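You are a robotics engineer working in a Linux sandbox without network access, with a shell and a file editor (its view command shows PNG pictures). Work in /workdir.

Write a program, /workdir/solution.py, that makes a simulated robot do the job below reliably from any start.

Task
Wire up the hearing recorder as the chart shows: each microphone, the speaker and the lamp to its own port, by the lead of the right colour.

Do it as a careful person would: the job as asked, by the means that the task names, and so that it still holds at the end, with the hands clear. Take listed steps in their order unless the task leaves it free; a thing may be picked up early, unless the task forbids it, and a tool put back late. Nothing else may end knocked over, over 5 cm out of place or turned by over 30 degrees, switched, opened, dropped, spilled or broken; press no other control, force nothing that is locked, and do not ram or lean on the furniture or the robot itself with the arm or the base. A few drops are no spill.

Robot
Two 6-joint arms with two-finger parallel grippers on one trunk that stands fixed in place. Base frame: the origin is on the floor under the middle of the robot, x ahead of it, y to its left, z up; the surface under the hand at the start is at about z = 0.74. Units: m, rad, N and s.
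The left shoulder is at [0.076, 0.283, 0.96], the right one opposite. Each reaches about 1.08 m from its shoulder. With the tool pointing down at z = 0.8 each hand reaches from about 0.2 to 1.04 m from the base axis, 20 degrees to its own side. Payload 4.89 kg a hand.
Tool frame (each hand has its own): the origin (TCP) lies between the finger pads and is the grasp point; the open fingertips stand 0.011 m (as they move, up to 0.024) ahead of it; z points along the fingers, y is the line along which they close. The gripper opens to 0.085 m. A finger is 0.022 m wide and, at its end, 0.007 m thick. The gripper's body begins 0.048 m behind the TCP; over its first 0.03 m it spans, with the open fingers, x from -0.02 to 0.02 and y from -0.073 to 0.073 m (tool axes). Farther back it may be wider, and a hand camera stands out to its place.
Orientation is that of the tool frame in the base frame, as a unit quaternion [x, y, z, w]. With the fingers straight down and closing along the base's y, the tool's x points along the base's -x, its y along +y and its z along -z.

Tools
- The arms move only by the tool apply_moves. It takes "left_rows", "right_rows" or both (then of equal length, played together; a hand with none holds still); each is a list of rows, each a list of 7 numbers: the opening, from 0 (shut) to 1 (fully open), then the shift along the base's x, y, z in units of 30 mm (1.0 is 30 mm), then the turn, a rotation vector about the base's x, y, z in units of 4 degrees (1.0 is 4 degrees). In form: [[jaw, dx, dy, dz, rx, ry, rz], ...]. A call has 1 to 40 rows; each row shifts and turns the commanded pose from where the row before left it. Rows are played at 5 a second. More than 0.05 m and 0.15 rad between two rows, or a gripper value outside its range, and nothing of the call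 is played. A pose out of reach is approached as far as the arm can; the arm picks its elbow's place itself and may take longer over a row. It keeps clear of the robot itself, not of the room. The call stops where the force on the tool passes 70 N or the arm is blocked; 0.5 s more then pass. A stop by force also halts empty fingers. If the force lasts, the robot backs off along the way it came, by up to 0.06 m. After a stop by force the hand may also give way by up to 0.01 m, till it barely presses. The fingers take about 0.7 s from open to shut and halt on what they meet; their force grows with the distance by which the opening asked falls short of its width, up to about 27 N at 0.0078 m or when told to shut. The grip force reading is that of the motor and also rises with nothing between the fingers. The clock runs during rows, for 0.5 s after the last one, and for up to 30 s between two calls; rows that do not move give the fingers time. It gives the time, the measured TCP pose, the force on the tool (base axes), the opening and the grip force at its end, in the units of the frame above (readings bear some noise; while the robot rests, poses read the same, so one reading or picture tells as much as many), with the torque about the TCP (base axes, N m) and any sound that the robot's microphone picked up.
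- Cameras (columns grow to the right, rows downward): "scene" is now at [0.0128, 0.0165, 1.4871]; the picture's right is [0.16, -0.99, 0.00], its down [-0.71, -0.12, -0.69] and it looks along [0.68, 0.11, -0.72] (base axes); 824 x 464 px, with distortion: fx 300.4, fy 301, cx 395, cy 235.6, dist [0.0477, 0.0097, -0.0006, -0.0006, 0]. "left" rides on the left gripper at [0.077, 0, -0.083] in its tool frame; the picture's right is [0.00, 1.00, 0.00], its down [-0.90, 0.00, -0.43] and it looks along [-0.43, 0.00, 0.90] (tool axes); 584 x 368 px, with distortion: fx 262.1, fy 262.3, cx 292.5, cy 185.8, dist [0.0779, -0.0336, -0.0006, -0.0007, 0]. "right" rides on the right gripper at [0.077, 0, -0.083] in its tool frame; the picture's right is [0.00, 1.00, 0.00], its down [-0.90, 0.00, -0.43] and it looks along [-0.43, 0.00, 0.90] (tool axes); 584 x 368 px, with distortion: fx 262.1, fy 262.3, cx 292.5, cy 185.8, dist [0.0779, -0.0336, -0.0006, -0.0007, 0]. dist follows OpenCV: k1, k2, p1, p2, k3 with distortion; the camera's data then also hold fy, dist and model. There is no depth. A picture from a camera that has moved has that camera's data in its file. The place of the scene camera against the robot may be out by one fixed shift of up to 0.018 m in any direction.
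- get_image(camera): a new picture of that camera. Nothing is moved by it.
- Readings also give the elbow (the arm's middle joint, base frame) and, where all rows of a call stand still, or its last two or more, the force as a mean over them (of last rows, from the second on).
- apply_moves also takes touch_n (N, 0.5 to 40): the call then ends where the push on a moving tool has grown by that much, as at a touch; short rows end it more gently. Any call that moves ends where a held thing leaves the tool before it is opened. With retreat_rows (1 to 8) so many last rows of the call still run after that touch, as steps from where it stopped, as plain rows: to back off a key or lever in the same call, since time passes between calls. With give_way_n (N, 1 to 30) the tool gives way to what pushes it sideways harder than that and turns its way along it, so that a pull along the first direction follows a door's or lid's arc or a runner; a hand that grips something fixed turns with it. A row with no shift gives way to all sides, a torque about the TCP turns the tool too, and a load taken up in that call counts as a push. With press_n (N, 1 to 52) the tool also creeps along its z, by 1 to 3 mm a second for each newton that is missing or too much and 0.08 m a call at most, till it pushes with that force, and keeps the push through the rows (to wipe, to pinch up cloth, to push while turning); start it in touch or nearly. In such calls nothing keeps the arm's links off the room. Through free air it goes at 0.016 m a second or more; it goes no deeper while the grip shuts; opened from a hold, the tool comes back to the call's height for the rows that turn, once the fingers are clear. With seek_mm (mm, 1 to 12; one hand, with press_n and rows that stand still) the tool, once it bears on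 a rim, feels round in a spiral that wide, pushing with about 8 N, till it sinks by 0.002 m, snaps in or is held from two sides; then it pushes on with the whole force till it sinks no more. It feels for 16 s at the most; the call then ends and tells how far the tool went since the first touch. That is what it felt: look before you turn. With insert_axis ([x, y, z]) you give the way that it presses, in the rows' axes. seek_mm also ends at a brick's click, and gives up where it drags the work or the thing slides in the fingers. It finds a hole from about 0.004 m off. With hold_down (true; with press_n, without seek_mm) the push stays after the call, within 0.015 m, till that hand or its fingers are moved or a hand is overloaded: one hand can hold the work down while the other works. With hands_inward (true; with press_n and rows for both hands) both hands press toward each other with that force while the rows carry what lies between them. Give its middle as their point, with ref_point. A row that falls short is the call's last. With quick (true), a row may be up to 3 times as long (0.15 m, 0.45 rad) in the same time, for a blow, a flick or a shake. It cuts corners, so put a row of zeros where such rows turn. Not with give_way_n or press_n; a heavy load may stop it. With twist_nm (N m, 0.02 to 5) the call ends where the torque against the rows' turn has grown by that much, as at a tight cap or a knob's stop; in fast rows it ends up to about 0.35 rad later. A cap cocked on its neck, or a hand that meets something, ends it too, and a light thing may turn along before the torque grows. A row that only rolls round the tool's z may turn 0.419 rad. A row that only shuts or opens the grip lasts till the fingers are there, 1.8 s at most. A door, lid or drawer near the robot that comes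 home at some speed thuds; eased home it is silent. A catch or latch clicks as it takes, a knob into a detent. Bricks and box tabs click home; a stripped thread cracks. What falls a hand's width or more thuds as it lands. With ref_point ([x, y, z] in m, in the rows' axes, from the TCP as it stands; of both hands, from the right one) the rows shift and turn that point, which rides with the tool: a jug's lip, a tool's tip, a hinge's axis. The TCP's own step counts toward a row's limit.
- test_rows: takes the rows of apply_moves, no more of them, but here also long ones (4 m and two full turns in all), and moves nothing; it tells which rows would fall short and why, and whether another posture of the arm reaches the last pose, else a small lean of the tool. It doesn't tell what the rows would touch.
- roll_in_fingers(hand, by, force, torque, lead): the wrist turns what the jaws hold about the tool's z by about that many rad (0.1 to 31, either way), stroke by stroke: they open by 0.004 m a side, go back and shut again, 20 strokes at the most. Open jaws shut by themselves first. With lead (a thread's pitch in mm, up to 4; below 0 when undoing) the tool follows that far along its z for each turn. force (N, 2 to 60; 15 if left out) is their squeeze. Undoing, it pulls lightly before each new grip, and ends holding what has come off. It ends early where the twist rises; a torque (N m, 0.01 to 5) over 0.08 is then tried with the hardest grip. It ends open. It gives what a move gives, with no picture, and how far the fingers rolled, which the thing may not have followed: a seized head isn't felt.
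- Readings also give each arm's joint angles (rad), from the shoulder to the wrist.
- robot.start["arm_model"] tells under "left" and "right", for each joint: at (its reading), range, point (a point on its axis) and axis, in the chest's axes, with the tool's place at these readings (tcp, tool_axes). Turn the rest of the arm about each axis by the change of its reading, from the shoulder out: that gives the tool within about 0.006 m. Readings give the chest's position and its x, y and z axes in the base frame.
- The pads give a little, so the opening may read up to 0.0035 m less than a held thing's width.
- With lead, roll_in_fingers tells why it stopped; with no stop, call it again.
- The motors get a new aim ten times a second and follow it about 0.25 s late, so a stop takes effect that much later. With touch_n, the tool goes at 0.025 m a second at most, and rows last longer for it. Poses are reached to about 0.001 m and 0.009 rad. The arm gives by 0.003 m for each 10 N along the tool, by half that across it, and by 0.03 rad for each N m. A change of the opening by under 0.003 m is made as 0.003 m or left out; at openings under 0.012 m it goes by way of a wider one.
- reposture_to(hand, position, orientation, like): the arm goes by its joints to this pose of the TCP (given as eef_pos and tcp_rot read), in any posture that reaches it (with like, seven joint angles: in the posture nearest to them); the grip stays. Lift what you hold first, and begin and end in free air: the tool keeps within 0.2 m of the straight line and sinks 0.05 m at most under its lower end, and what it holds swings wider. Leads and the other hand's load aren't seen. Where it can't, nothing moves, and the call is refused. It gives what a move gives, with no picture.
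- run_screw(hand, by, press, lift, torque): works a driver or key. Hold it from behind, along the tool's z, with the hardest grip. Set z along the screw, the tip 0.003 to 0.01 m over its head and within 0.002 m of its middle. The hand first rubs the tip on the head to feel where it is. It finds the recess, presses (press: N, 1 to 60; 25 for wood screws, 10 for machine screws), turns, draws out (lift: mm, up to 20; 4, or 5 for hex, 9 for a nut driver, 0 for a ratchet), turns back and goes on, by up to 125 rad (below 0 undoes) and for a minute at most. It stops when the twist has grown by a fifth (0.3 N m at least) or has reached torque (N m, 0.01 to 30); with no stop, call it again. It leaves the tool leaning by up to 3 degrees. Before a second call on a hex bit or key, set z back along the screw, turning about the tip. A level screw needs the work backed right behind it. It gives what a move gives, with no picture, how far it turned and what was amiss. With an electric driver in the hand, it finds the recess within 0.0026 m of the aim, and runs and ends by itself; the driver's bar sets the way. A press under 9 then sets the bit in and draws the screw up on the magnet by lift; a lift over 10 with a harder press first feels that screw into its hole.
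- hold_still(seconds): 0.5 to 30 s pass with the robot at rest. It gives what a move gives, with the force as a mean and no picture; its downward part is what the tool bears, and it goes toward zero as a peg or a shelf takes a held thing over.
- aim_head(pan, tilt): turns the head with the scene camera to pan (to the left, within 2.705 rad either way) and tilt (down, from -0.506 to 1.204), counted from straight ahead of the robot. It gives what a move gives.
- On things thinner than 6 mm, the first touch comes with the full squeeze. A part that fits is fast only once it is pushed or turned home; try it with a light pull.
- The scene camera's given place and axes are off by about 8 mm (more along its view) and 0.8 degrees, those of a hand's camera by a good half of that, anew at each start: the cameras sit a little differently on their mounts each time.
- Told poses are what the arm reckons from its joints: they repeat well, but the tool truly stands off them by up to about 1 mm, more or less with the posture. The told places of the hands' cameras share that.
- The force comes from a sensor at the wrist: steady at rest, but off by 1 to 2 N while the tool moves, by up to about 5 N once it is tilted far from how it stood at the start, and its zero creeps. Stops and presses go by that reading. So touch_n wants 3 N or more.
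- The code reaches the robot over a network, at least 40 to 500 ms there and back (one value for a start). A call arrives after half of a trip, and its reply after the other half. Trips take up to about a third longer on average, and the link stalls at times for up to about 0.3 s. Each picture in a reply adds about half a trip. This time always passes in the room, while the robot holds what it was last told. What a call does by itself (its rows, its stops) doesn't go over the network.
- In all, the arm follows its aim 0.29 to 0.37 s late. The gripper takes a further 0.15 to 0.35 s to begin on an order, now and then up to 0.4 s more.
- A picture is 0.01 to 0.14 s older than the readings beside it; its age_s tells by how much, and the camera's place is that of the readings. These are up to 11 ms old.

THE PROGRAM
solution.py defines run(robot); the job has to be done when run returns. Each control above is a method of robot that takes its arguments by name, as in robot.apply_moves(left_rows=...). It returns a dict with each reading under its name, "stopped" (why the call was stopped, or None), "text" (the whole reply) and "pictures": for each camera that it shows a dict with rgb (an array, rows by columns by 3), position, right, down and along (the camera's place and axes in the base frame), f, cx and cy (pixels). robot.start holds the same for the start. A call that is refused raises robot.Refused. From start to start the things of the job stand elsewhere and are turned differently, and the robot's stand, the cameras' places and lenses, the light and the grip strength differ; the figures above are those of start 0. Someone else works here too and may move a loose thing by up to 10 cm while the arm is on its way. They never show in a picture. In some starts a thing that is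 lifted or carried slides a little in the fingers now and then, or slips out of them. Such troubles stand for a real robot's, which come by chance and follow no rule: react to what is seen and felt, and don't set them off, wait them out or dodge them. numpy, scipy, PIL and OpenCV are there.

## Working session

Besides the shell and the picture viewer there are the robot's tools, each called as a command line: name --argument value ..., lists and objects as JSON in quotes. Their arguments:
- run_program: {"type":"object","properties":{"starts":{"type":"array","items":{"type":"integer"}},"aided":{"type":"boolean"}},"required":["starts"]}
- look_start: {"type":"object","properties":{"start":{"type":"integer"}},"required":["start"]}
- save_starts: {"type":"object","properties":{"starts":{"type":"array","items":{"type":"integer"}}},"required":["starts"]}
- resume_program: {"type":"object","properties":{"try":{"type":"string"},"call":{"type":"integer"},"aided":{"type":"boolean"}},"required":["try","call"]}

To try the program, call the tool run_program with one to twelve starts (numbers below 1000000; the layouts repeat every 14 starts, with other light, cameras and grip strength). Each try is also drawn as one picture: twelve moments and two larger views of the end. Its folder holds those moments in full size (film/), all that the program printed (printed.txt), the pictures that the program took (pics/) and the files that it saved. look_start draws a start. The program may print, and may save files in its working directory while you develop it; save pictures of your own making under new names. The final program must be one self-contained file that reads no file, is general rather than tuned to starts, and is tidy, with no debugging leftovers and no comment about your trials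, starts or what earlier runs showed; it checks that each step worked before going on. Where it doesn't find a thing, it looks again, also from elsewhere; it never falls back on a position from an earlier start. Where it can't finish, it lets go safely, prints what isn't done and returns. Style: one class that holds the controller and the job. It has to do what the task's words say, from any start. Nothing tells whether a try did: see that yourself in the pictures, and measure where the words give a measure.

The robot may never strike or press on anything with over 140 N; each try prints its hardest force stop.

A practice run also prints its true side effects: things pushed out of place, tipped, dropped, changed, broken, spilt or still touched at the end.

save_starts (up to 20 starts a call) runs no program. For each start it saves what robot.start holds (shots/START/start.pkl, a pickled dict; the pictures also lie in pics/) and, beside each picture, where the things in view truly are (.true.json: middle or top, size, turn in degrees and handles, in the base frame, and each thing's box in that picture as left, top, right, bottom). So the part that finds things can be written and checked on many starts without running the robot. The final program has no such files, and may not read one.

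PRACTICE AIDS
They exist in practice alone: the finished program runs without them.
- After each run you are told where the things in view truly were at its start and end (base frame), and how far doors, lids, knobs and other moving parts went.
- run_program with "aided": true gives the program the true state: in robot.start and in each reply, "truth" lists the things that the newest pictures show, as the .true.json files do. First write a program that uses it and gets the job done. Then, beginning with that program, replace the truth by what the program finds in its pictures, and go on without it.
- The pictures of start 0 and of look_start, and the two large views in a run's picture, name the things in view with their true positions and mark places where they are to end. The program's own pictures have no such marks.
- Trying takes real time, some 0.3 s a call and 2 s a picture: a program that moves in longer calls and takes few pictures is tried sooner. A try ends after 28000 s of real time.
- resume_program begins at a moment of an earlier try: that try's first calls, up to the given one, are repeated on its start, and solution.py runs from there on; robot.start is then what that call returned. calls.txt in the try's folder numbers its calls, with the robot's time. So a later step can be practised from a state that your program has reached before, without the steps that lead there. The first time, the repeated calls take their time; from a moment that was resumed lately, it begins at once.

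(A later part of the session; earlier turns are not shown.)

```bash
cd /workdir && cat src/m_ctl.py
```

```text
class Wiring:
    """Drives the two arms and does the job."""

    def __init__(self, robot):
        self.robot = robot
        self.reply = robot.start
        self.aim = {hand: self.pose(hand) for hand in HANDS}
        self.jaw = dict.fromkeys(HANDS, 1.0)
        self.mount = {hand: np.zeros(6) for hand in HANDS}
        self.sounds = []
        self.busy = None  # the hand that is over the mat
        self.edge = self.yaw = self.width = self.depth = None  # the middle of the mat's far edge, its heading and size
        self.level = {}  # for each hand, the height of a lying plug's axis
        self.sockets = []
        self.sightings = {colour: [] for colour in COLOURS}
        self.ends = []  # the sockets that the chart names, two for each lead

    # Controller

    def pose(self, hand):
        return np.array(self.reply[f"{hand}_eef_pos"]), Rotation.from_quat(self.reply[f"{hand}_tcp_rot"])

    def force(self, hand):
        return np.array(self.reply[f"{hand}_wrist_force"])

    def heard(self, sound):
        return any(sound in line for line in self.sounds)

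    def play(self, hand, poses, rest=0, **options):
        """Takes the hand through the poses, one a row, then rests for some rows. False if it was stopped."""
        poses = list(poses)
        poses += [poses[-1] if poses else self.aim[hand]] * rest
        for first in range(0, len(poses), MAX_ROWS):
            path = [self.aim[hand]] + poses[first:first + MAX_ROWS]
            self.reply = self.robot.apply_moves(**{f"{hand}_rows": to_rows(path, self.jaw[hand])}, **options)
            self.sounds += [line for line in self.reply["text"].splitlines() if line.startswith("heard")]
            place, turn = self.pose(hand)
            if self.reply["stopped"]:
                self.aim[hand] = nearest_on_path(path, place) if "row's line" in self.reply["stopped"] else (place, turn)
                return False
            self.aim[hand] = path[-1]
        return True

    def move(self, hand, *stops, step=0.035, **options):
        """Goes through the poses `stops` on straight lines and comes to rest. False if it was stopped or fell short."""
        poses = [pose for a, b in zip((self.aim[hand],) + stops, stops) for pose in between(a, b, step)]
        if not self.play(hand, poses, 2, **options):
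            return False
        place, turn = self.aim[hand] = self.pose(hand)
        return np.linalg.norm(place - stops[-1][0]) < 0.006 and (turn * stops[-1][1].inv()).magnitude() < 0.05

    def set_jaw(self, hand, width):
        self.jaw[hand] = width / JAW_SPAN
        self.play(hand, [], rest=3)
        return self.reply[f"{hand}_grip_width"]

    def look(self, camera):
        picture = self.robot.get_image(camera=camera)["pictures"][camera]
        if camera == "scene":
            return make_view(picture)
        return make_view(picture, self.mount[camera], self.pose(camera))

    # Getting about

    def over_mat(self, ahead, left, up, lean, swing=0):
        """A pose from the middle of the mat's far edge; `lean` and `swing` are in degrees."""
        return self.edge + (ahead, left, up) @ frame(self.yaw), tool_turn(self.yaw + np.radians(swing), np.radians(lean))

    def across(self, place):
        return (place - self.edge) @ heading(self.yaw + np.pi / 2)

    def hand_for(self, across):
        return "left" if across + self.edge[1] / 2 > 0 else "right"

    def fly(self, hand, pose):
        """Takes an empty hand up and then to a pose in free air. False if the arm falls short of it."""
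        for _ in range(3):
            place, turn = self.aim[hand]
            clear = min(pose[0][2], SURFACE_Z + 0.12)
            lifted = [(place + (clear - place[2]) * UP, turn)] if place[2] < clear - 0.015 else []
            arrived = self.move(hand, *lifted, pose)
            if not self.reply["stopped"]:
                return arrived
        raise RuntimeError(f"the {hand} arm was stopped on its way: {self.reply['stopped']}")

    def park(self, hand):
        self.fly(hand, self.over_mat(-0.3, SIDE[hand] * 0.38, 0.24, 0))

    def look_from(self, hand, pose):
        """A picture from a hand at this pose, with the other hand out of its way."""
        if self.busy == OTHER[hand]:
            self.park(self.busy)
        self.busy = hand
        self.fly(hand, pose)
        return self.look(hand)

    # Surveying

    def find_workplace(self):
        """Finds the mat with the head camera, then its far edge with both hand cameras."""
        found = find_mat(make_view(self.robot.start["pictures"]["scene"]))
        for pan, tilt in ((0, 0.8), (0.3, 0.7), (-0.3, 0.7), (0, 1.0), (0, 0.55)):
            if found:
                break
            for hand in HANDS:
                self.move(hand, (np.array([0.45, SIDE[hand] * 0.55, 1.0]), tool_turn(0, 0)))
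            self.reply = self.robot.aim_head(pan=pan, tilt=tilt)
            found = find_mat(self.look("scene"))
        if not found:
            raise RuntimeError("the mat with the leads was not found")
        self.edge, self.yaw, self.width, self.depth = found
        for hand in HANDS:
            self.park(hand)
        for back, up in ((0.15, 0.2), (0.2, 0.24), (0.1, 0.24)):
            ends = [find_mat_edge(self.look_from(hand, self.over_mat(-back, SIDE[hand] * 0.2, up, 12)),
                                  self.over_mat(0, SIDE[hand] * 0.2, 0, 0)[0], self.yaw) for hand in HANDS]
            if all(end is not None for end in ends) and abs((ends[0] - ends[1]) @ heading(self.yaw)) < 0.04:
                self.edge, self.yaw = np.mean(ends, 0), np.arctan2(*(ends[0] - ends[1])[1::-1]) - np.pi / 2
                return
        raise RuntimeError("the mat's far edge was not found")

    def see_fingertips(self, hand):
        for back, across in ((0.23, 0.2), (0.21, 0.16), (0.25, 0.24), (0.23, 0.1)):
            view = self.look_from(hand, self.over_mat(-back, SIDE[hand] * across, 0.13, 0))
            tips = find_fingertips(view)
            if len(tips) == 2:
                return view, tips
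        raise RuntimeError(f"the {hand} camera doesn't show its fingertips")

    def survey(self, hand, shift):
        """Looks along this hand's half of the row: sets its camera right and notes sockets, labels and plugs."""
        self.jaw[hand] = 1.0
        tip_view, tips = self.see_fingertips(hand)
        stations = zip(np.linspace(self.width / 2, -0.02, 7) + shift, itertools.cycle(((35, 0), (25, -12), (35, 0), (25, 12))))
        views = [self.look_from(hand, self.over_mat(-0.052, SIDE[hand] * across, 0.095, lean, SIDE[hand] * swing))
                 for across, (lean, swing) in stations]
        tracks = track_sockets(views, self.edge, self.yaw)
        if len(tracks) < 4:
            return
        self.mount[hand] = fit_mount(views, tracks, tip_view, tips)
        views = [remount(view, self.mount[hand]) for view in views]
        for kind, track in tracks:
            place, miss = triangulate([(views[number], pixel) for number, pixel in track])
            if miss < 2:
                self.note_socket(hand, place, kind, [view for view in views if abs(view.position[1] - place[1]) < 0.1])
        self.note_plugs(hand, views)

    def note_socket(self, hand, place, kind, views):
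        socket = next((known for known in self.sockets if np.linalg.norm(known.place - place) < 0.01), None)
        if socket is None:
            socket = SimpleNamespace(place=place, seen={}, labels=[], pin=SOCKET_KINDS[kind][2], plug=None, filled=False, snapped=False)
            self.sockets.append(socket)
        socket.seen[hand] = place
        socket.labels += [word for word in (read_label(view, place, self.yaw) for view in views) if word is not None]

    def note_plugs(self, hand, views):
        """Notes the plugs in the survey's pictures, and measures the height at which they lie."""
        seen = {colour: [] for colour in COLOURS}
        for view in views:
            rgb = balanced(view, self.edge, self.yaw)
            area = grid(self.over_mat(-0.085, self.across(view.position), 0.015, 0)[0], *frame(self.yaw)[:2], 0.11, 0.24, 0.001)
            for colour in COLOURS:
                seen[colour] += find_plugs(view, rgb, colour, area)
        fixes = [triangulate([(plug.view, project(plug.view, plug.place)) for plug in group])
                 for colour in HUES for group in cluster(seen[colour], 0.025) if len(group) > 1]
        heights = [place[2] for place, miss in fixes if miss < 4]
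        if len(heights) > 2:
            self.level[hand] = np.median(heights)
        for colour in COLOURS:
            self.sightings[colour] += seen[colour]

    def square_up(self):
        """Takes the heading and the line of the devices' faces from the row of sockets."""
        places = np.array([socket.place for socket in self.sockets])
        slope = theilslopes(places[:, 0], places[:, 1])[0]
        self.yaw = -np.arctan(slope)
        self.edge = self.edge + np.median((places - self.edge) @ heading(self.yaw)) * heading(self.yaw)
        shared = [socket.seen["left"] - socket.seen["right"] for socket in self.sockets if len(socket.seen) == len(HANDS)]
        for socket in self.sockets:
            for hand in set(HANDS) - set(socket.seen):
                socket.seen[hand] = socket.seen[OTHER[hand]] + SIDE[hand] * np.median(shared or [np.zeros(3)], 0)

    def read_wiring(self):
        """Reads the chart and pairs its words with the labels over the sockets. False if that isn't sure."""
        across = 0.0
        for ahead, up, aside in ((0, 0.26, 0), (0, 0.26, 0), (0.01, 0.28, 0.03), (0.01, 0.25, -0.03), (-0.02, 0.28, 0.06)):
            hand = self.hand_for(across + aside)
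            view = self.look_from(hand, self.over_mat(ahead, across + aside, up, 55))
            corners = find_sheet(view, self.edge, self.yaw)
            if corners is None:
                across += 0.15 if across <= 0 else -0.3
                continue
            across = float(np.clip(self.across(corners.mean(0)), -0.3, 0.3))
            rows = read_chart(flatten_sheet(view, corners))
            if 2 * len(rows) != len(self.sockets):
                continue
            colours = name_colours([hue for _, _, hue in rows])
            picks, lead = match_words(np.array([[max((word @ label for label in socket.labels), default=0)
                                                 for socket in self.sockets] for row in rows for word in row[:2]]))
            if colours and lead > 0.04:
                self.ends = [self.sockets[pick] for pick in picks]
                for number, socket in enumerate(self.ends):
                    socket.colour, socket.mate = colours[number // 2], self.ends[number ^ 1]
                return True
        return False

    def get_bearings(self):
        self.find_workplace()
        for shift in (0, 0.035, -0.02):
            for hand in HANDS:
                self.survey(hand, shift)
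            if len(self.level) == len(HANDS):
                self.square_up()
                if self.read_wiring():
                    break
        else:
            raise RuntimeError("the chart could not be matched with the sockets")
        for socket in self.ends[::2]:
            self.share_out(socket, [group[0] for group in cluster(self.sightings[socket.colour], 0.025)])

    # Finding a plug

    def share_out(self, socket, plugs):
        """Gives the lead's open sockets their plugs, left to left and right to right. False if `socket` gets none."""
        waiting = sorted((end for end in (socket, socket.mate) if not end.filled), key=lambda end: self.across(end.place))
        if len(plugs) >= len(waiting):
            for end, plug in zip(waiting, sorted(plugs[:len(waiting)], key=lambda plug: self.across(plug.place))):
                end.plug = plug
            return True
        if plugs and socket.plug and socket.mate.plug:
            owner = min(waiting, key=lambda end: np.linalg.norm(end.plug.place - plugs[0].place))
            owner.plug = plugs[0]
            return owner is socket
        return False

    def plugs_in(self, hand, view, colour, middle, depth, width):
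        """The plugs of a colour that lie about `middle`, short of the devices."""
        area = grid(np.array([*middle[:2], self.level[hand]]), *frame(self.yaw)[1::-1], width, depth, 0.001)
        area = area[(area[:, 0] - self.edge) @ heading(self.yaw) < -0.012]
        return find_plugs(view, balanced(view, self.edge, self.yaw), colour, area) if len(area) > 20 else []

    def locate(self, socket):
        """Looks for the socket's plug where it was last seen, then all over the mat. Gives the hand for it, or None."""
        last = socket.plug.place if socket.plug else socket.place - 0.06 * heading(self.yaw)
        ahead, across = (last - self.edge) @ heading(self.yaw), self.across(last)
        sweep = itertools.product((-0.07, -0.2), np.linspace(-0.5, 0.5, 9) * self.width)
        spots = [(ahead, across)] + sorted(sweep, key=lambda spot: np.hypot(spot[0] - ahead, spot[1] - across))
        for ahead, across in spots:
            hand = self.hand_for((across + self.across(socket.place)) / 2)
            self.jaw[hand] = PICK_OPENING / JAW_SPAN
            view = self.look_from(hand, self.over_mat(min(ahead, -0.05) - 0.035, across, 0.135, 12))
            middle = self.over_mat(ahead, across, 0, 0)[0]
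            if self.share_out(socket, self.plugs_in(hand, view, socket.colour, middle, 0.24, 0.34)):
                return hand
        return None

    # Picking up and laying down

    def grasp_pose(self, plug, above=0.0):
        return plug.place - GRIP_BACK * heading(plug.yaw) + (GRIP_RISE + above) * UP, tool_turn(plug.yaw, LEAN)

    def close_in(self, socket):
        """Brings a hand over the socket's plug once two looks agree on its place. Gives the hand, or None."""
        earlier = None
        for _ in range(3):
            hand = self.locate(socket)
            if hand is None or abs(wrap(socket.plug.yaw - self.yaw)) > np.radians(110):
                return None
            plug = socket.plug
            view = self.look_from(hand, self.grasp_pose(plug, 0.05))
            for other in self.plugs_in(hand, view, socket.colour, plug.place, 0.06, 0.06)[:1] + [earlier]:
                if other and np.linalg.norm(other.place - plug.place) < 0.004 and abs(wrap(other.yaw - plug.yaw)) < 0.3:
                    plug.place, plug.yaw = (plug.place + other.place) / 2, plug.yaw + wrap(other.yaw - plug.yaw) / 2
                    return hand
            earlier = plug
        return None

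    def grasp(self, hand, plug):
        """Pinches a plug by its body. Gives the body's middle in the tool frame, or None."""
        if not self.move(hand, self.grasp_pose(plug, 0.022), step=0.02):
            return None
        if not self.move(hand, self.grasp_pose(plug), step=0.005, touch_n=5):
            place, turn = self.pose(hand)
            if place[2] > plug.place[2] + GRIP_RISE + 0.004:
                return None
            self.move(hand, (place + 0.001 * UP, turn))
        width = self.set_jaw(hand, 0)
        if abs(width - PLUG_WIDTH) > 0.0015:
            self.let_go(hand)
            return None
        place, turn = self.pose(hand)
        return turn.inv().apply(plug.place - place) * (1, 0, 1)

    def holds(self, hand):
        return abs(self.reply[f"{hand}_grip_width"] - PLUG_WIDTH) < 0.0015

    def let_go(self, hand):
        """Opens the fingers a little and draws them up and back."""
        self.set_jaw(hand, 0.022)
        place, turn = self.aim[hand]
        back = turn.apply([1, 0, 0]) * (1, 1, 0)
        self.move(hand, (place + 0.003 * back + 0.02 * UP, turn), (place + 0.02 * back + 0.05 * UP, turn), step=0.015)

    def lay_down(self, hand, plug):
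        """Takes the held plug back to where it lay, pointing at the devices."""
        spot = SimpleNamespace(place=plug.place, yaw=self.yaw + np.clip(wrap(plug.yaw - self.yaw), -0.5, 0.5))
        place, turn = self.aim[hand]
        over = self.grasp_pose(spot, 0.045)
        if self.holds(hand) and self.move(hand, (np.array([*place[:2], over[0][2]]), turn), over, step=0.02):
            self.move(hand, self.grasp_pose(spot, 0.002), step=0.005, touch_n=5)
        self.let_go(hand)

    # Plugging in

    def gap(self, hand, home):
        """How far the held plug's body stands short of its place against the face."""
        return (home - self.pose(hand)[0]) @ heading(self.yaw)

    def push(self, hand, place):
        """Aims the held plug at a place in or at the socket; the arm's spring pushes it."""
        return self.play(hand, between(self.aim[hand], (place, self.aim[hand][1]), 0.003), 2) and self.holds(hand)

    def nudge(self, hand, lead):
        """Aims straight ahead of where the hand stands, which centres the plug in the socket and bounds the force."""
        return self.push(hand, self.pose(hand)[0] + lead * heading(self.yaw))

    def feed(self, hand, home, leads, last_gap):
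        """Nudges the plug on, harder each time it stalls, till it snaps in."""
        for lead in leads:
            gain = lead
            while gain > STALL and self.gap(hand, home) > last_gap and not self.heard("snap"):
                before = self.gap(hand, home)
                if not self.nudge(hand, lead):
                    return
                gain = before - self.gap(hand, home)

    def hold_board(self, hand, socket):
        """Presses the loose board down with this hand, at its near edge and a little aside of the socket."""
        spot = 0.018 - self.depth, self.across(socket.place) + SIDE[hand] * 0.17
        mat = self.level[hand] - PLUG_WIDTH / 2 + FINGER_REACH - SURFACE_Z
        self.jaw[hand] = 0.0
        if self.fly(hand, self.over_mat(*spot, mat + 0.08, 0)) and self.move(hand, self.over_mat(*spot, mat + 0.012, 0)):
            self.move(hand, self.over_mat(*spot, mat - 0.005, 0), step=0.004, touch_n=4)
            if self.reply["stopped"]:
                self.play(hand, [], rest=5, press_n=HOLDING_FORCE, hold_down=True)
                self.aim[hand] = self.pose(hand)

    def press_home(self, hand, home, socket):
        """Pushes an entered plug till it snaps in; against a stiff socket the other hand holds the board."""
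        self.feed(hand, home, FREE_LEADS[1:], -0.003)
        stiff = not self.heard("snap") and self.nudge(hand, 0)
        if stiff:
            self.hold_board(OTHER[hand], socket)
            self.feed(hand, home, HELD_LEADS, self.gap(hand, home) - 0.012)
        if self.heard("snap"):
            self.nudge(hand, FREE_LEADS[0])
        self.nudge(hand, 0)
        if stiff:
            self.park(OTHER[hand])

    def withdraw(self, hand, home, pin):
        """Draws the plug back with a light pull. False if it is stuck in the socket."""
        while self.gap(hand, home) < pin + 0.005:
            before = self.gap(hand, home)
            self.nudge(hand, -FREE_LEADS[0])
            if self.gap(hand, home) < before + STALL or self.force(hand) @ heading(self.yaw) > 10:
                self.nudge(hand, 0)
                return False
        return True

    def follow_board(self, hand, socket):
        """Looks past the held plug at the empty sockets; if the board has slid, moves all places along with it."""
        view = self.look(hand)
        ahead, left, _ = frame(self.yaw)
        known = np.array([other.seen[hand] for other in self.sockets if not other.filled])
        moves = []
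        for _, pixel, _ in find_rings(view, socket.seen[hand], self.yaw, 0.24, 0.03, least=0.8):
            shifts = np.array([on_plane(view.position, rays(view, pixel)[0], place, UP) - place for place in known])
            nearest = np.linalg.norm(shifts, axis=1).argmin()
            if np.linalg.norm(shifts[nearest]) < 0.018:
                moves.append(((known[nearest] - socket.place) @ left, shifts[nearest] @ ahead, shifts[nearest] @ left))
        if not moves:
            return
        across, back, aside = np.array(moves).T
        slide, swing = np.linalg.lstsq([*np.c_[across ** 0, -across], (0, 0.05)], [*back, 0], rcond=None)[0]
        if np.hypot(slide, np.median(aside)) > 0.002:
            pivot, shift, turn = socket.place, slide * ahead + np.median(aside) * left, Rotation.from_rotvec(swing * UP)
            self.edge, self.yaw = pivot + shift + turn.apply(self.edge - pivot), self.yaw + swing
            for other in self.sockets:
                other.place = pivot + shift + turn.apply(other.place - pivot)
                other.seen = {side: pivot + shift + turn.apply(place - pivot) for side, place in other.seen.items()}

    def seat(self, hand, socket, grip):
        """The hand's pose with the held plug home in the socket."""
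        turn = tool_turn(self.yaw, LEAN)
        return socket.seen[hand] - PLUG_LENGTH / 2 * heading(self.yaw) - turn.apply(grip), turn

    def carry(self, hand, socket, grip):
        """Takes the held plug before its socket, with a look at that on the way. False if the plug was lost."""
        place, turn = self.aim[hand]
        home, level = self.seat(hand, socket, grip)
        aside = np.copysign(0.04, self.across(place) - self.across(home))
        outlook = home + (-0.036, aside, 0.035) @ frame(self.yaw)
        if not self.move(hand, (place + 0.045 * UP, turn), (outlook, level), step=0.02) or not self.holds(hand):
            return False
        self.follow_board(hand, socket)
        home, level = self.seat(hand, socket, grip)
        stops = [(home + offset @ frame(self.yaw), level) for offset in ((-0.032, 0, 0.025), (-socket.pin - 0.008, 0, 0))]
        return self.move(hand, *stops, step=0.015) and self.holds(hand)

    def insert(self, hand, socket, grip):
        """Feels for the socket's mouth with the held plug and presses the plug in. True if it stays in the socket."""
        ahead = heading(self.yaw)
        place, turn = self.seat(hand, socket, grip)
        self.sounds.clear()
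        for aside, up in FEELING:
            home = place + (0, aside, up) @ frame(self.yaw)
            self.move(hand, (home - (socket.pin + 0.003) * ahead, turn), step=0.004)
            self.push(hand, home - (socket.pin - 0.003) * ahead)
            self.feed(hand, home, FREE_LEADS[:1], -0.003)
            entered = self.heard("snap") or self.gap(hand, home) < socket.pin - 0.0045
            if entered:
                self.press_home(hand, home, socket)
            if self.heard("snap") or not self.withdraw(hand, home, socket.pin):
                return True
            if entered or not self.holds(hand):
                break
        return False

    def connect(self, socket):
        hand = self.close_in(socket)
        grip = self.grasp(hand, socket.plug) if hand else None
        if grip is None:
            return
        if self.carry(hand, socket, grip) and self.insert(hand, socket, grip):
            socket.filled, socket.snapped = True, self.heard("snap")
            self.let_go(hand)
        else:
            self.lay_down(hand, socket.plug)

    # The job

    def plug_all(self):
        starts = [self.across(end.plug.place if end.plug else end.place) for end in self.ends]
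        goals = [self.across(end.place) for end in self.ends]
        for number in best_order(starts, goals, [n for n, end in enumerate(self.ends) if end.filled]):
            for _ in range(3):
                if not self.ends[number].filled:
                    self.connect(self.ends[number])

    def inspect(self):
        """Looks along the row; a socket whose hole shows has lost its plug."""
        for across in np.linspace(0.375, -0.375, 4) * self.width * SIDE[self.busy]:
            hand = self.hand_for(across)
            self.jaw[hand] = 1.0
            view = self.look_from(hand, self.over_mat(-0.09, across, 0.135, 20))
            for socket in self.ends:
                near = socket.filled and abs(self.across(socket.place) - across) < 0.13
                if near and find_rings(view, socket.seen[hand], self.yaw, 0.008, 0.008, least=0.84):
                    socket.filled = socket.snapped = False

    def work(self):
        try:
            self.get_bearings()
            for _ in range(3):
                self.plug_all()
                self.inspect()
                if all(socket.filled for socket in self.ends):
                    break
        except (RuntimeError, self.robot.Refused) as trouble:
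            print(f"Stopped early: {trouble}")
        if self.busy:
            self.park(self.busy)
        for socket in self.ends:
            if not socket.snapped:
                print(f"Not done: the {socket.colour} lead is not home in its socket at {np.round(socket.place, 3)}.")
```

```bash
cd /workdir && cat src/c_sock.py src/d_plug.py
```

```text
# Sockets and the hand cameras' mounts

def best_spots(score, least, reach):
    """The peaks of a score map, best first: (score, row, column), to a fraction of a cell."""
    def offset(three):
        return 0.5 * (three[0] - three[2]) / min(three[0] - 2 * three[1] + three[2], -1e-9)

    peaks = (score > least) & (score == cv2.dilate(score, np.ones((reach, reach))))
    spots = [(score[r, c], r + offset(score[r - 1:r + 2, c]), c + offset(score[r, c - 1:c + 2]))
             for r, c in np.argwhere(peaks[1:-1, 1:-1]) + 1]
    return sorted(spots, reverse=True)


def match(image, model, window):
    score = cv2.matchTemplate(image, model, cv2.TM_CCOEFF_NORMED, mask=window.astype(np.float32))
    return np.nan_to_num(score, posinf=0, neginf=0)


def find_rings(view, middle, yaw, width, height, least=0.72):
    """Sockets (a hole in a light ring) on the upright plane through `middle`, best first: (score, pixel, kind)."""
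    step, half = 0.0003, 22
    right = heading(yaw - np.pi / 2)
    points = grid(middle, right, -UP, width + 2 * half * step, height + 2 * half * step, step)
    face = warp(view, np.sqrt(view.rgb.mean(-1, dtype=np.float32) + 4), points)
    radius = np.hypot(*np.mgrid[-half:half + 1, -half:half + 1]) * step
    kinds = [0] * len(SOCKET_KINDS)
    for (kind, (hole, rim, _)), depth in itertools.product(enumerate(SOCKET_KINDS), (0.2, 1.0, 3.0)):
        model = cv2.GaussianBlur(np.where(radius < hole, -depth, radius < rim).astype(np.float32), (0, 0), 1.6)
        kinds[kind] = np.maximum(kinds[kind], match(face, model, radius < rim + 0.0025))
    score, kind = np.max(kinds, 0), np.argmax(kinds, 0)
    score[cv2.erode(face, np.ones((25, 25)))[half:-half, half:-half] < 1.9] = 0
    return [(value, project(view, points[half, half] + step * (column * right - row * UP)), kind[round(row), round(column)])
            for value, row, column in best_spots(score, least, 15)]


def find_fingertips(view):
    """The open fingers' tips against the mat: (point in the room, pixel) for each one that is seen."""
    step, half = 0.0002, 30
    place, turn = view.tool
    toward, across = turn.apply([1, 0, 0]), turn.apply([0, 1, 0])
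    x, y = np.mgrid[-half:half + 1, -half:half + 1] * step
    found = []
    for side in (1, -1):
        tip = place + turn.apply([FINGER_END, side * (JAW_SPAN + FINGER_THICK) / 2, FINGER_END])
        points = grid(tip, side * across, toward, 0.04, 0.05, step)
        shade = np.clip(warp(view, view.rgb.max(-1).astype(np.float32), points), 50, 110)
        finger = (x < 0) & (y > -FINGER_THICK / 2) & (y < FINGER_THICK / 2 - 0.75 * x)
        model = cv2.GaussianBlur(1 - finger.astype(np.float32), (0, 0), 1.5)
        for _, row, column in best_spots(match(shade, model, np.abs(x) < 0.004), 0.8, 15)[:1]:
            found.append((tip, project(view, points[half, half] + step * (column * side * across + row * toward))))
    return found


def triangulate(sightings):
    """The point nearest to the rays of (view, pixel) pairs, and its worst miss in pixels."""
    across = [np.eye(3) - np.outer(way, way) for way in (rays(view, pixel)[0] for view, pixel in sightings)]
    pull = sum(m @ view.position for m, (view, _) in zip(across, sightings))
    point = np.linalg.lstsq(sum(across), pull, rcond=None)[0]
    return point, max(np.linalg.norm(project(view, point) - pixel) for view, pixel in sightings)


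def track_sockets(views, edge, yaw):
    """The row of sockets over the mat's far edge: for each, its kind and its (view number, pixel) sightings."""
    ahead, left = heading(yaw), heading(yaw + np.pi / 2)
    seen = [(number, *ring) for number, view in enumerate(views) for ring in
            find_rings(view, edge + ((view.position - edge) @ left) * left + 0.03 * UP, yaw, 0.32, 0.05)]
    if len(seen) < 4:
        return []
    number, score, pixels, kind = (np.array(column) for column in zip(*seen))
    origin = np.array([views[n].position for n in number])
    way = np.array([rays(views[n], pixel)[0] for n, pixel in zip(number, pixels)])

    def row_at(depth):
        """Where the rays meet the upright plane `depth` behind the edge, and the height at which most agree."""
        hits = origin + way * (((edge - origin) @ ahead + depth) / (way @ ahead))[:, None]
        close = (np.linalg.norm(hits[:, None] - hits, axis=-1) < 0.003) & (number[:, None] != number)
        votes = (np.abs(hits[:, None, 2] - hits[:, 2]) < 0.002) @ (close.sum(1) * (score - 0.7))
        return votes.max(), hits, hits[votes.argmax(), 2]

    _, hits, level = max((row_at(depth) for depth in np.arange(-0.04, 0.025, 0.001)), key=lambda row: row[0])
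    members = np.flatnonzero(np.abs(hits[:, 2] - level) < 0.0055)
    members = members[np.argsort(-hits[members] @ left)]
    tracks = []
    for group in np.split(members, 1 + np.flatnonzero(np.abs(np.diff(hits[members] @ left)) > 0.012)):
        for count in range(min(len(group), 6), 1, -1):
            fits = [(triangulate([(views[number[i]], pixels[i]) for i in some])[1], some)
                    for some in itertools.combinations(group, count) if len(set(number[list(some)])) == count]
            if fits and min(fits)[0] < 4:
                best = list(min(fits)[1])
                tracks.append((np.bincount(kind[best], score[best]).argmax(), list(zip(number[best], pixels[best]))))
                break
    return tracks


def fit_mount(views, tracks, tip_view, tips):
    """The camera's true seat on the hand, from sockets seen in several views and from the fingertips."""
    def misses(mount):
        moved = [remount(view, mount) for view in views]
        errors = [mount / MOUNT_PLAY]
        for _, track in tracks:
            point, _ = triangulate([(moved[n], pixel) for n, pixel in track])
            errors += [(project(moved[n], point) - pixel) / 0.4 for n, pixel in track]
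        errors += [(project(remount(tip_view, mount), tip) - pixel) / 0.2 for tip, pixel in tips]
        return np.concatenate(errors)

    return least_squares(misses, np.zeros(6), x_scale=MOUNT_PLAY, loss="soft_l1", f_scale=2.0).x


# Plugs

def ramp(value, low, high):
    return np.clip((value - low) / (high - low), 0, 1).astype(np.float32)


def hue_of(rgb):
    return cv2.cvtColor(np.float32(rgb).reshape(-1, 1, 3), cv2.COLOR_RGB2HSV)[..., 0].reshape(rgb.shape[:-1])


def hue_gap(hue, colour):
    return np.abs((hue - HUES[colour] + 180) % 360 - 180)


def vividness(rgb):
    return np.ptp(rgb, axis=-1) / (rgb.max(-1) + 10)


def balanced(view, edge, yaw):
    """The picture, smoothed, with its colours scaled so that the mat is grey."""
    points = grid(edge - 0.11 * heading(yaw), heading(yaw + np.pi / 2), heading(yaw), 0.7, 0.18, 0.003)
    mat = warp(view, view.rgb, points).reshape(-1, 3)
    mat = mat[is_pale(mat, 60) & (mat.max(1) < 250)].astype(np.float32)
    gains = np.median(mat / mat[:, 1:2], 0) if len(mat) > 100 else 1
    return cv2.GaussianBlur(view.rgb.astype(np.float32), (0, 0), 0.8) / gains


def colour_share(rgb, colour):
    """How far, from 0 to 1, each pixel may belong to a lead of this colour, in light or in shade."""
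    vivid = vividness(rgb)
    if colour != "white":
        return ramp(hue_gap(hue_of(rgb), colour), 35, 25) * ramp(vivid, 0.2, 0.5)
    blue = np.where(vivid < 0.25, tint(rgb)[..., 1], 0)
    around = (cv2.medianBlur(np.uint8(np.clip(128 + 400 * blue, 0, 255)), 91) - 128.0) / 400
    return ramp(blue - around, 0.015, 0.06) * ramp(vivid, 0.25, 0.18) * ramp(rgb[..., 2], 30, 60)


def lit_hue(rgb):
    """The hue of the brightest coloured pixels, or None if few are coloured."""
    vivid = vividness(rgb) > 0.35
    if vivid.mean() < 0.04:
        return None
    rgb = rgb[vivid]
    lit = rgb[rgb.max(1) >= np.percentile(rgb.max(1), 60)]
    shaded, clipped = ramp(lit.mean(0).max(), 140, 70), np.mean(lit[:, 0] > 250)
    return float(hue_of(lit.mean(0)) + 8 * shaded - 9 * clipped)  # shade reddens a warm colour, overexposure yellows it


def colour_name(rgb):
    hue = lit_hue(rgb)
    return "white" if hue is None else min(HUES, key=lambda colour: hue_gap(hue, colour))


def plug_outline(view, middle, yaw, step, half):
    """A plug as the camera would see it, drawn on the level plane through the middle of its body."""
    canvas = np.zeros((2 * half + 1, 2 * half + 1), np.uint8)
    signs = np.array(list(itertools.product((-1, 1), repeat=3)))
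    for along, length, radius in PLUG_PARTS:
        sizes = np.array([length / 2, radius, radius]) - 0.2 * radius * (1 - np.eye(3))
        corners = middle + ((signs[:, None] * sizes).reshape(-1, 3) + (along, 0, 0)) @ frame(yaw)
        cells = (on_plane(view.position, corners - view.position, middle, UP) - middle)[:, :2] / step + half
        cv2.fillConvexPoly(canvas, cv2.convexHull(np.round(16 * cells).astype(np.int32)), 1, cv2.LINE_8, 4)
    return cv2.GaussianBlur(canvas.astype(np.float32), (0, 0), 0.8)


def fit_plug(view, share, middle, yaws, step, reach):
    """The plug near `middle` that best explains the colour map `share`, or None."""
    half = round(0.044 / step)
    patch = warp(view, share, grid(middle, heading(0), heading(np.pi / 2), *[2 * (half * step + reach)] * 2, step))
    rim = cv2.getStructuringElement(cv2.MORPH_ELLIPSE, (2 * round(0.005 / step) + 1,) * 2)
    fits = []
    for yaw in yaws:
        model = plug_outline(view, middle, yaw, step, half)
        score = match(patch, model, cv2.dilate(model, rim) > 0.5)
        for value, row, column in best_spots(score, 0.3, 3)[:1]:
            place = middle + step * np.array([column - len(score) // 2, row - len(score) // 2, 0])
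            covered = np.sum(patch[round(row):, round(column):][:len(model), :len(model)] * model) / model.sum()
            fits.append(SimpleNamespace(place=place, yaw=wrap(yaw), score=value * min(1, covered / 0.5), view=view))
    return max(fits, key=lambda fit: fit.score, default=None)


def pin_contrast(view, plug):
    """How much darker than the ground on both its sides the pin shows, from 0 to 1."""
    ahead, left, _ = frame(plug.yaw)
    patch = warp(view, view.rgb.mean(-1, dtype=np.float32), grid(plug.place + 0.02 * ahead, left, ahead, 0.02, 0.012, 0.0005))
    patch = cv2.blur(patch, (3, 4)) + 5
    return float(np.max(1 - patch[:, 10:-10] / np.minimum(patch[:, :-20], patch[:, 20:])))


def find_plugs(view, rgb, colour, points):
    """The plugs of this colour that lie within the level grid `points` (cells of 1 mm), best first."""
    share = colour_share(rgb, colour)
    plan = warp(view, share, points)
    thick = cv2.GaussianBlur(plan, (0, 0), 4) - cv2.GaussianBlur(plan, (0, 0), 10)
    spots = [points[round(row), round(column)] for _, row, column in best_spots(thick, 0.17, 21)]
    spots = [spot for spot in spots if colour_name(warp(view, rgb, grid(spot, *frame(0)[:2], 0.024, 0.024, 0.001))) == colour]
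    plugs = []
    for spot in spots[:12]:
        plug = fit_plug(view, share, spot, np.radians(np.arange(0, 360, 12)), 0.001, 0.02)
        if plug and plug.score > 0.5:
            plug = fit_plug(view, share, plug.place, plug.yaw + np.radians(np.arange(-10, 11, 2)), 0.0005, 0.003)
        if plug and plug.score > 0.5 and np.linalg.norm(points - plug.place, axis=-1).min() < 0.002:
            plugs.append(plug)
    plugs = sorted((plug for plug in plugs if pin_contrast(view, plug) > 0.15), key=lambda plug: -plug.score)
    return [plug for rank, plug in enumerate(plugs)
            if all(np.linalg.norm(plug.place - better.place) > 0.018 for better in plugs[:rank])]
```

```bash
cd /workdir && cat src/e_chart.py src/f_plan.py src/y_run.py src/z_dev.py; cat sumr.py; cat ed.py
```

```text
# The chart and the labels

def runs(flags, gap=0):
    """(start, stop) of each run of true values; runs up to `gap` apart count as one."""
    marked = np.flatnonzero(flags)
    return [(run[0], run[-1] + 1) for run in np.split(marked, 1 + np.flatnonzero(np.diff(marked) > gap + 1)) if len(run)]


def word_print(patch, gap):
    """The light word in the middle of a dark patch, cut to its outline and scaled to a fixed size, or None."""
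    ground, ink = np.percentile(patch, [20, 98])
    if ink < 1.12 * ground + 5:
        return None
    patch = (patch - ground) / (ink - ground)
    middle = patch.shape[1] // 2
    lines = runs((patch[:, middle // 2:-middle // 2] > 0.5).mean(1) > 0.08)
    top, bottom = max(lines, key=np.diff, default=(0, 0))
    words = [(a, b) for a, b in runs((patch[top:bottom] > 0.5).sum(0) > 2, gap) if a < middle < b]
    if not words:
        return None
    word = cv2.resize(np.float32(patch[top:bottom, slice(*words[0])]), (72, 16), interpolation=cv2.INTER_AREA)
    word = cv2.GaussianBlur(word, (0, 0), 0.9)
    word = word - cv2.GaussianBlur(word, (0, 0), 5)
    return ((word - word.mean()) / np.linalg.norm(word - word.mean())).ravel()


def read_label(view, socket, yaw):
    """The print of the word over a socket, or None."""
    points = grid(socket + 0.0165 * UP, heading(yaw - np.pi / 2), -UP, 0.062, 0.0125, 0.0002)
    patch = warp(view, view.rgb.mean(-1, dtype=np.float32) + 1, points)
    return word_print(patch, 26) if patch.min() >= 1 else None


def find_sheet(view, edge, yaw):
    """The white sheet that stands behind the devices: its corners (clockwise from top left) on an upright plane."""
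    step = 0.001
    points = grid(edge + 0.2 * heading(yaw) + 0.06 * UP, heading(yaw - np.pi / 2), -UP, 0.9, 0.5, step)
    white = warp(view, view.rgb.min(-1), points)
    white = cv2.morphologyEx(np.uint8(white > 0.7 * np.percentile(white[white > 0], 97)), cv2.MORPH_OPEN, np.ones((3, 3)))
    outlines = cv2.findContours(white, cv2.RETR_EXTERNAL, cv2.CHAIN_APPROX_NONE)[0]
    outline = max(outlines, key=cv2.contourArea, default=None)
    if outline is None or cv2.contourArea(outline) < 8000:
        return None
    hull = cv2.approxPolyDP(cv2.convexHull(outline, clockwise=False), 1.5, True)[:, 0]
    spans = np.roll(hull, -1, 0) - hull
    sides = []
    for way in ((0, -1), (1, 0), (0, 1), (-1, 0)):
        first = np.argmax(spans @ way * (spans @ way > 0.8 * np.linalg.norm(spans, axis=1)))
        sides.append(np.cross([*hull[first], 1.0], [*(hull[first] + spans[first]), 1.0]))
    corners = np.cross(sides, np.roll(sides, -1, 0))
    if not corners[:, 2].all():
        return None
    return points[0, 0] + step * (corners[:, :2] / corners[:, 2:]) @ [heading(yaw - np.pi / 2), -UP]


def flatten_sheet(view, corners, width=720, height=720):
    """The sheet seen square on, scaled so that its paper is white (255)."""
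    square = np.float32([(0, 0), (width, 0), (width, height), (0, height)])
    plane = np.array([corners[1] - corners[0], corners[3] - corners[0]])
    onto = cv2.getPerspectiveTransform(square, np.float32((corners - corners[0]) @ np.linalg.pinv(plane)))
    cells = cv2.perspectiveTransform(np.float32(np.dstack(np.meshgrid(range(width), range(height)))), onto)
    sheet = warp(view, view.rgb.astype(np.float32), corners[0] + cells @ plane)
    return 255 * sheet / np.percentile(sheet.reshape(-1, 3), 75, axis=0)


def read_chart(sheet):
    """The chart's rows, each a lead drawn between two boxed words: (print, print, hue or None for white)."""
    grey = sheet.mean(-1)
    boxed = cv2.morphologyEx(np.uint8((grey < 215) & (vividness(sheet) < 0.25)), cv2.MORPH_OPEN, np.ones((3, 3)))
    boxed[:, :6] = boxed[:, -6:] = 0
    columns = runs(boxed[len(grey) // 6:-len(grey) // 5].mean(0) > 0.4, 20)
    columns = [(a, b) for a, b in columns if b - a > 80]
    if len(columns) != 2:
        return []
    (left, inner), (outer, right) = columns
    shade = ndimage.gaussian_filter1d(np.percentile(grey[:, left + 5:inner - 5], 12, axis=1), 1.5)
    ink = np.percentile(shade, 25)
    rows = []
    for top, bottom in runs((shade < ink + 0.17 * (255 - ink)) & (boxed[:, left:inner].mean(1) > 0.2)):
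        if 45 < bottom - top < 130 and boxed[top:bottom, outer:right].mean() > 0.35:
            words = [word_print(grey[top + 3:bottom - 3, a + 5:b - 5], 60) for a, b in columns]
            if all(word is not None for word in words):
                rows.append((*words, lit_hue(sheet[top:bottom, inner + 5:outer - 5])))
    return rows


def name_colours(hues):
    """A different lead colour for each hue of the chart; None if they don't fit."""
    gaps = np.array([[hue_gap(hue, name) if hue is not None and name in HUES else 90 * (name in HUES or hue is not None)
                      for name in COLOURS] for hue in hues])
    rows, picks = linear_sum_assignment(gaps ** 2)
    return [COLOURS[pick] for pick in picks] if len(rows) == len(hues) and gaps[rows, picks].max() < 35 else None


def match_words(likeness):
    """For each word of the chart (rows, two for each lead) its socket (columns), and by how much that reading leads."""
    words, sockets = linear_sum_assignment(-likeness)
    total = likeness[words, sockets].sum()
    lead = likeness[words, sockets].min() - 0.55
    for word, socket in zip(words, sockets):
        barred = likeness.copy()
        barred[[word, word ^ 1], socket] = -1
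        lead = min(lead, total - barred[linear_sum_assignment(-barred)].sum())
    return sockets, lead


# The order of work

def cluster(sightings, reach):
    """Sightings of plugs, grouped by place, the best-supported group first."""
    groups = []
    for plug in sorted(sightings, key=lambda plug: -plug.score):
        near = [group for group in groups if np.linalg.norm(group[0].place - plug.place) < reach]
        if near:
            near[0].append(plug)
        else:
            groups.append([plug])
    return sorted(groups, key=lambda group: -sum(plug.score - 0.5 for plug in group))


def best_order(starts, goals, done):
    """The order of plugging that keeps cables off the loose plugs and leaves each lead uncrossed.

    `starts` and `goals` are the ends' places across the mat; ends 2n and 2n + 1 belong to one lead.
    """
    def trouble(end, seated):
        now = [goals[other] if other in seated else starts[other] for other in range(len(goals))]
        cost = sum(4 * max(0, 1 - abs(now[end] - now[other]) / 0.04) ** 2 for other in seated)
        cost += sum((now[end] - now[2 * lead]) * (now[end] - now[2 * lead + 1]) < 0 for lead in {other // 2 for other in seated})
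        if end ^ 1 not in seated:
            span = (goals[end] - now[end ^ 1]) * np.sign(goals[end] - goals[end ^ 1])
            cost += 6 * (span < 0) + 5 * abs(goals[end] - now[end])
        return cost

    @functools.cache
    def finish(seated):
        options = [(trouble(end, seated) + finish(seated | {end})[0], (end, *finish(seated | {end})[1]))
                   for end in range(len(goals)) if end not in seated]
        return min(options, default=(0, ()))

    return finish(frozenset(done))[1]


def run(robot):
    Wiring(robot).work()


import pickle, sys, time, traceback
def log(*a):
    with open('log.txt', 'a') as f: print(*a, file=f)
np.set_printoptions(precision=4, suppress=True, linewidth=200)
class Spy:
    def __init__(self, r): self.r = r; self.truth = None
    def __getattr__(self, k): return getattr(self.r, k)
    def get_image(self, **k):
        o = self.r.get_image(**k); self.truth = o.get('truth'); return o
def caller():
    f = sys._getframe(2)
    while f.f_code.co_name in ('move', 'set_jaw', 'look_from', 'fly', '<listcomp>', 'look', 'play', 'nudge'): f = f.f_back
    return f.f_code.co_name
def pl(p): return p and f'({p.place[0]:.4f} {p.place[1]:.4f} {p.place[2]:.4f} yaw {np.degrees(p.yaw):.0f} s {p.score:.2f})'
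class Dev(Wiring):
    n = 0; ctx = None
    def __init__(self, robot): super().__init__(Spy(robot)); self.t0 = time.time()
    def look(self, camera, tag=None):
        v = super().look(camera)
        tag = tag or caller(); self.last = v
        p = dict(v.picture); p['rgb'] = cv2.imencode('.png', v.rgb)[1]
        Dev.n += 1
        with open('views.pkl', 'ab') as f:
            pickle.dump(dict(n=Dev.n, tag=tag, cam=camera, pic=p, tool=v.tool, mount=self.mount.get(camera), truth=self.robot.truth, width=self.reply.get(camera + '_grip_width'), ctx=self.ctx, socks=[(s.place, s.seen, s.filled) for s in self.sockets], edge=self.edge, yaw=self.yaw, level=self.level.get(camera)), f)
        log('  look', Dev.n, camera, tag)
        return v
    def play(self, hand, poses, rest=0, **o):
        r = super().play(hand, poses, rest, **o); L = self.reply
        log('   ', L['time'], caller(), hand[0], np.array(L[hand + '_eef_pos']), 'err', np.round(1000 * (self.pose(hand)[0] - self.aim[hand][0]), 1), 'F', L[hand + '_wrist_force'], 'w', L[hand + '_grip_width'], (L['stopped'] or '')[:140], [l[:80] for l in L['text'].splitlines() if not l.startswith(('left', 'right', 'chest', 'head', 'time', 'stopped'))] or '')
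        return r
    def get_bearings(self):
        try: super().get_bearings()
        finally:
            log('FRAME', self.edge, self.yaw and np.degrees(self.yaw), self.depth, {h: round(float(z), 4) for h, z in self.level.items()}, {h: np.round(m * 1000, 1) for h, m in self.mount.items()}, len(self.sockets))
            for s in self.ends: log('END', s.colour, s.seen, s.pin, pl(s.plug))
    def plugs_in(self, hand, view, colour, *a):
        P = super().plugs_in(hand, view, colour, *a)
        log('  PLUGS', colour, [pl(p) for p in P], [(t['centre'], t.get('yaw')) for t in self.robot.truth or [] if t['name'] == colour + ' plug'] or '')
        return P
    def insert(self, hand, socket, grip):
        self.home = self.seat(hand, socket, grip)[0]; log('  FEED', self.home, socket.pin)
        return super().insert(hand, socket, grip)
    def push(self, hand, place):
        r = super().push(hand, place); log('      gap asked', round((self.home - place) @ heading(self.yaw) * 1000, 1), 'got', round(self.gap(hand, self.home) * 1000, 1), 'T', self.reply[hand + '_torque'], 'other', self.reply[OTHER[hand] + '_wrist_force']); return r
    def follow_board(self, hand, socket):
        q = socket.seen[hand]; y = self.yaw; super().follow_board(hand, socket); v = self.last
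        log('  MOUTH', np.round(1000 * (socket.seen[hand] - q), 1)[:2].tolist(), round(float(np.degrees(self.yaw - y)), 1), [(round(float(s), 2), np.round(1000 * (on_plane(v.position, rays(v, px)[0], q, UP) - q), 1)[:2].tolist()) for s, px, _ in find_rings(v, q, y, 0.026, 0.024)])
    def connect(self, socket):
        socket.tries = getattr(socket, 'tries', 0) + 1; Dev.fails = getattr(Dev, 'fails', 0)
        if socket.tries > 4 or Dev.fails > 7: return
        self.ctx = dict(colour=socket.colour, place=socket.place, done=[(s.colour, s.place) for s in self.ends if s.filled])
        log('CONNECT', socket.colour, socket.place); super().connect(socket); log('RESULT', socket.colour, socket.place, socket.snapped, round(time.time() - self.t0)); Dev.fails += not socket.snapped
def run(robot):
    try: Dev(robot).work()
    except Exception: log(traceback.format_exc()); raise
import re,sys,glob,subprocess
# one line per run, plus the condensed log of every attempt that was not plain
for d in sorted(glob.glob(f'runs/{int(sys.argv[1]):03d}_start*')):
    T=subprocess.run(['python','cond.py',d],capture_output=True,text=True).stdout
    B=re.split(r'\n(?=\d+:)',T)[1:]; peaks=[]; odd=[]
    for b in B:
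        F=[int(x) for x in re.findall(r':(-?\d+)N',b)]; ok='True' in b
        peaks.append((str(max(F)) if F else '-')+('H' if ' H' in b else '')+('' if ok else 'x')+'/'*max(0,b.count('/')-1))
        if not ok or b.count('/')>1 or '\n' in b.strip(): odd.append(re.sub(r'\n\s+',' ¶ ',b.strip()))
    print(d[5:],sum('True' in b for b in B),' '.join(peaks),B and B[-1].split()[-1],'s')
    if len(sys.argv)<3:
        for b in odd[:6]: print('     ',b[:520])
class F:
    def __init__(s,p): s.p=p; s.s=open(p).read()
    def __enter__(s): return s
    def __exit__(s,e,*a):
        if not e: open(s.p,'w').write(s.s)
    def sub(s,a,b,new):
        i=s.s.index(a); j=s.s.index(b,i) if b else len(s.s); s.s=s.s[:i]+new+s.s[j:]
    def rep(s,a,b):
        assert a in s.s,a; s.s=s.s.replace(a,b)
```

```bash
cd /workdir && python sumr.py 17 x; python cond.py runs/017_start4 | cut -c1-260 | head -30; cat cond.py
```

```text
017_start0 12 12 24H 10 16 17 18H 15 22H 17/ 16 14 17 1441 s
017_start10 12 15 18 12 31H 17 18 23H 14 22H 12 14 14 1437 s
017_start3 12 15 17 15 11 14 20H 11 16 22H 21H 22H 20 1503 s
017_start4 12 14 24H 21H 20H 21H 19 17 23H 20H 22H 20H 18 1741 s
017_start6 12 14 20H 13 20H 17 21H 16 13 17 15 13 21H 1499 s
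017_start7 12 20H 19 13 17 13 16 20H 20H 15 13 18H 13 1430 s
017_start8 12 24H 23H 22H 15 17 19 18 20H 13 14 20H 15 1675 s
017_start9 12 13 10 9 15 13 13 14 16 16 16 17 16 1265 s
["FRAME [0.8308 0.1518 0.74  ] 0.07127958618089701 0.25063402176340144 {'left': 0.7568, 'right': 0.7564} {'left': array([-3.6,  0.9, -0.6,  2.4,  4.4,  0.9]), 'right': array([ 2.1,  1.8, -0.1, -2. , -0."]
0: green [0.8308 0.1446 0.7762] M[(0.94,[0.4,-0.0])] / 11.6:3N 8.3:5N 6.3:10N 4.8:13N 3.3:13N 1.7:13N!snap 0.6:14N 0.7:5N d(-0.5,0.3) True 186
1: green [0.8306 0.3874 0.7761] M[(0.94,[0.7,0.2])] / 12.1:4N 10.2:9N 7.8:6N 6.5:12N 6.1:14N 5.2:19N 4.8:20N 5.1:2N H0.9 H1.0 H1.9 H35.5 4.5:22N 3.9:24N 0.1:18N!snap 0.1:12N 0.5:-0N d(-0.4,0.0) True 330
2: red [0.8308 0.2206 0.7761] M[(0.93,[1.0,-0.2])] / 11.0:3N 9.0:9N 6.3:8N 5.6:13N 4.9:16N 4.8:15N 4.2:18N 4.0:19N 4.2:5N H0.6 H0.9 H2.9 H35.5 3.6:21N 0.6:16N!snap 0.6:12N 0.8:-1N d(-0.5,0.4) True 473
3: blue [0.8308 0.1826 0.7761] M[(0.93,[1.3,-0.4])] / 11.6:3N 8.5:8N 5.4:8N 4.5:13N 4.4:13N 3.4:18N 3.0:20N 3.3:2N H0.6 H0.7 H1.4 H36.2 3.0:20N -0.6:17N!snap -0.6:11N -0.5:-1N d(0.0,0.2) True 626
4: blue [0.8305 0.3005 0.7762] M[(0.96,[1.4,0.1])] / 11.8:2N 8.6:7N 5.8:6N 4.6:11N 4.1:14N 2.8:18N 2.4:20N 2.6:5N H0.9 H1.2 H1.2 H35.5 2.2:21N -0.3:17N -2.0:17N!snap -2.0:12N -1.5:-0N d(-0.1,-0.4) True 789
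5: red [0.8303 0.4753 0.7761] M[2.3,-0.0]0.0[(0.94,[2.3,-0.0])] / 11.4:4N 8.2:6N 5.8:11N 5.1:15N 4.9:15N 3.9:19N 1.9:16N 0.0:16N!snap -0.2:19N 0.0:2N d(0.3,0.2) True 898
6: yellow [0.8331 0.1066 0.7761] M[(0.94,[0.7,0.3])] / 11.7:5N 8.7:5N 6.8:9N 6.0:14N 6.0:14N 4.9:17N 2.4:13N!snap 1.3:13N 1.4:2N d(0.4,0.3) True 991
7: yellow [ 0.8333 -0.1366 0.776 ] M[(0.95,[-0.5,0.1])] / 12.2:5N 9.6:7N 7.9:10N 7.5:14N 6.6:18N 6.3:20N 6.5:2N H0.2 H0.0 H0.9 H34.7 5.6:22N 5.1:23N 1.1:18N!snap 1.1:12N 1.5:0N d(0.8,-0.2) True 1159
8: white [ 0.8336 -0.2247 0.7761] M[(0.93,[-0.5,-0.1])] / 11.4:2N 9.0:8N 6.3:8N 5.2:13N 4.9:14N 4.1:18N 3.7:20N 3.9:2N H-0.2 H0.3 H1.2 H34.3 1.4:15N -0.5:19N!snap -0.6:13N -0.2:0N d(0.3,-0.2) True 1332
9: orange [0.8333 0.0304 0.7762] M[(0.9,[0.7,0.4])] / 8.1:6N 6.2:10N 5.4:14N 5.1:16N 4.5:18N 4.7:5N H0.0 H0.0 H0.6 H34.4 3.8:22N 1.7:17N -0.2:19N!snap -0.2:12N -0.0:-0N d(0.1,-0.5) True 1484
10: orange [ 0.8334 -0.0496 0.776 ] M[(0.95,[0.9,0.4])] / 7.5:4N 5.5:10N 4.5:11N 4.1:14N 3.2:18N 2.8:20N 3.0:2N H-0.1 H0.3 H1.0 H36.3 0.1:14N!snap 0.1:14N 0.5:1N d(0.5,-0.8) True 1638
11: white [0.8333 0.0684 0.7761] M[(0.89,[1.0,0.3])] / 11.2:1N 7.9:3N 4.2:4N 2.1:11N -0.4:9N -2.3:12N!snap -2.4:18N -2.3:5N d(0.2,0.0) True 1741
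import re,sys
# condensed log: one token per push.  usage: cond.py run [-v] [indices]
args=[a for a in sys.argv[2:] if a!='-v']; verbose='-v' in sys.argv
T=open(sys.argv[1]+'/log.txt').read(); L=T.split('CONNECT')[1:]
print([l[:200] for l in T.splitlines() if l.startswith('FRAME')])
for i in list(map(int,args)) or range(len(L)):
    b=L[i].splitlines(); out=[f'{i}:'+re.sub(r' +',' ',b[0])]; p0=None
    for k,l in enumerate(b[1:],1):
        if ' push ' in l:
            m=re.search(r'\[(.*?)\] err \[(.*?)\] F \[(.*?)\] w (\S+)(.*)',l); p=list(map(float,m[1].split())); F=list(map(float,m[3].split(',')))
            g=re.search(r'asked (\S+) got (\S+) (.*)',b[k+1])
            out.append(f"{g[2]}:{-F[0]:.0f}N"+(f"({(p[1]-p0[1])*1000:.1f},{(p[2]-p0[2])*1000:.1f})" if verbose else '')+m[5].strip()[:40].replace("['heard: ","!").replace("']",""))
            last=f"d({(p[1]-p0[1])*1000:.1f},{(p[2]-p0[2])*1000:.1f})"
        elif l.startswith('  FEED'): p0=list(map(float,re.search(r'\[(.*?)\]',l)[1].split())); pass
        elif l.startswith('  MOUTH'): out.append('M'+l[7:].replace(' ','').replace('[0.0,0.0]0.0',''))
        elif ' hold_board ' in l and not verbose: out.append('H'+re.search(r'F \[.*?, .*?, (.*?)\]',l)[1])
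        elif ' insert ' in l and l.rstrip()[-1].isdigit(): out.append('/')
        elif l.startswith('RESULT'): out+= [last if p0 else '']+l.split()[-2:]
        elif 'gap asked' in l or l.startswith('  look') or re.search(r' (locate|close_in|park|let_go|carry|grasp|inspect) [lr] ',l) and l.rstrip()[-1].isdigit(): pass
        elif verbose or not l.startswith('  PLUGS'): out.append('\n     '+re.sub(r' +',' ',l)[:210]+'\n    ')
    print(*out)
```

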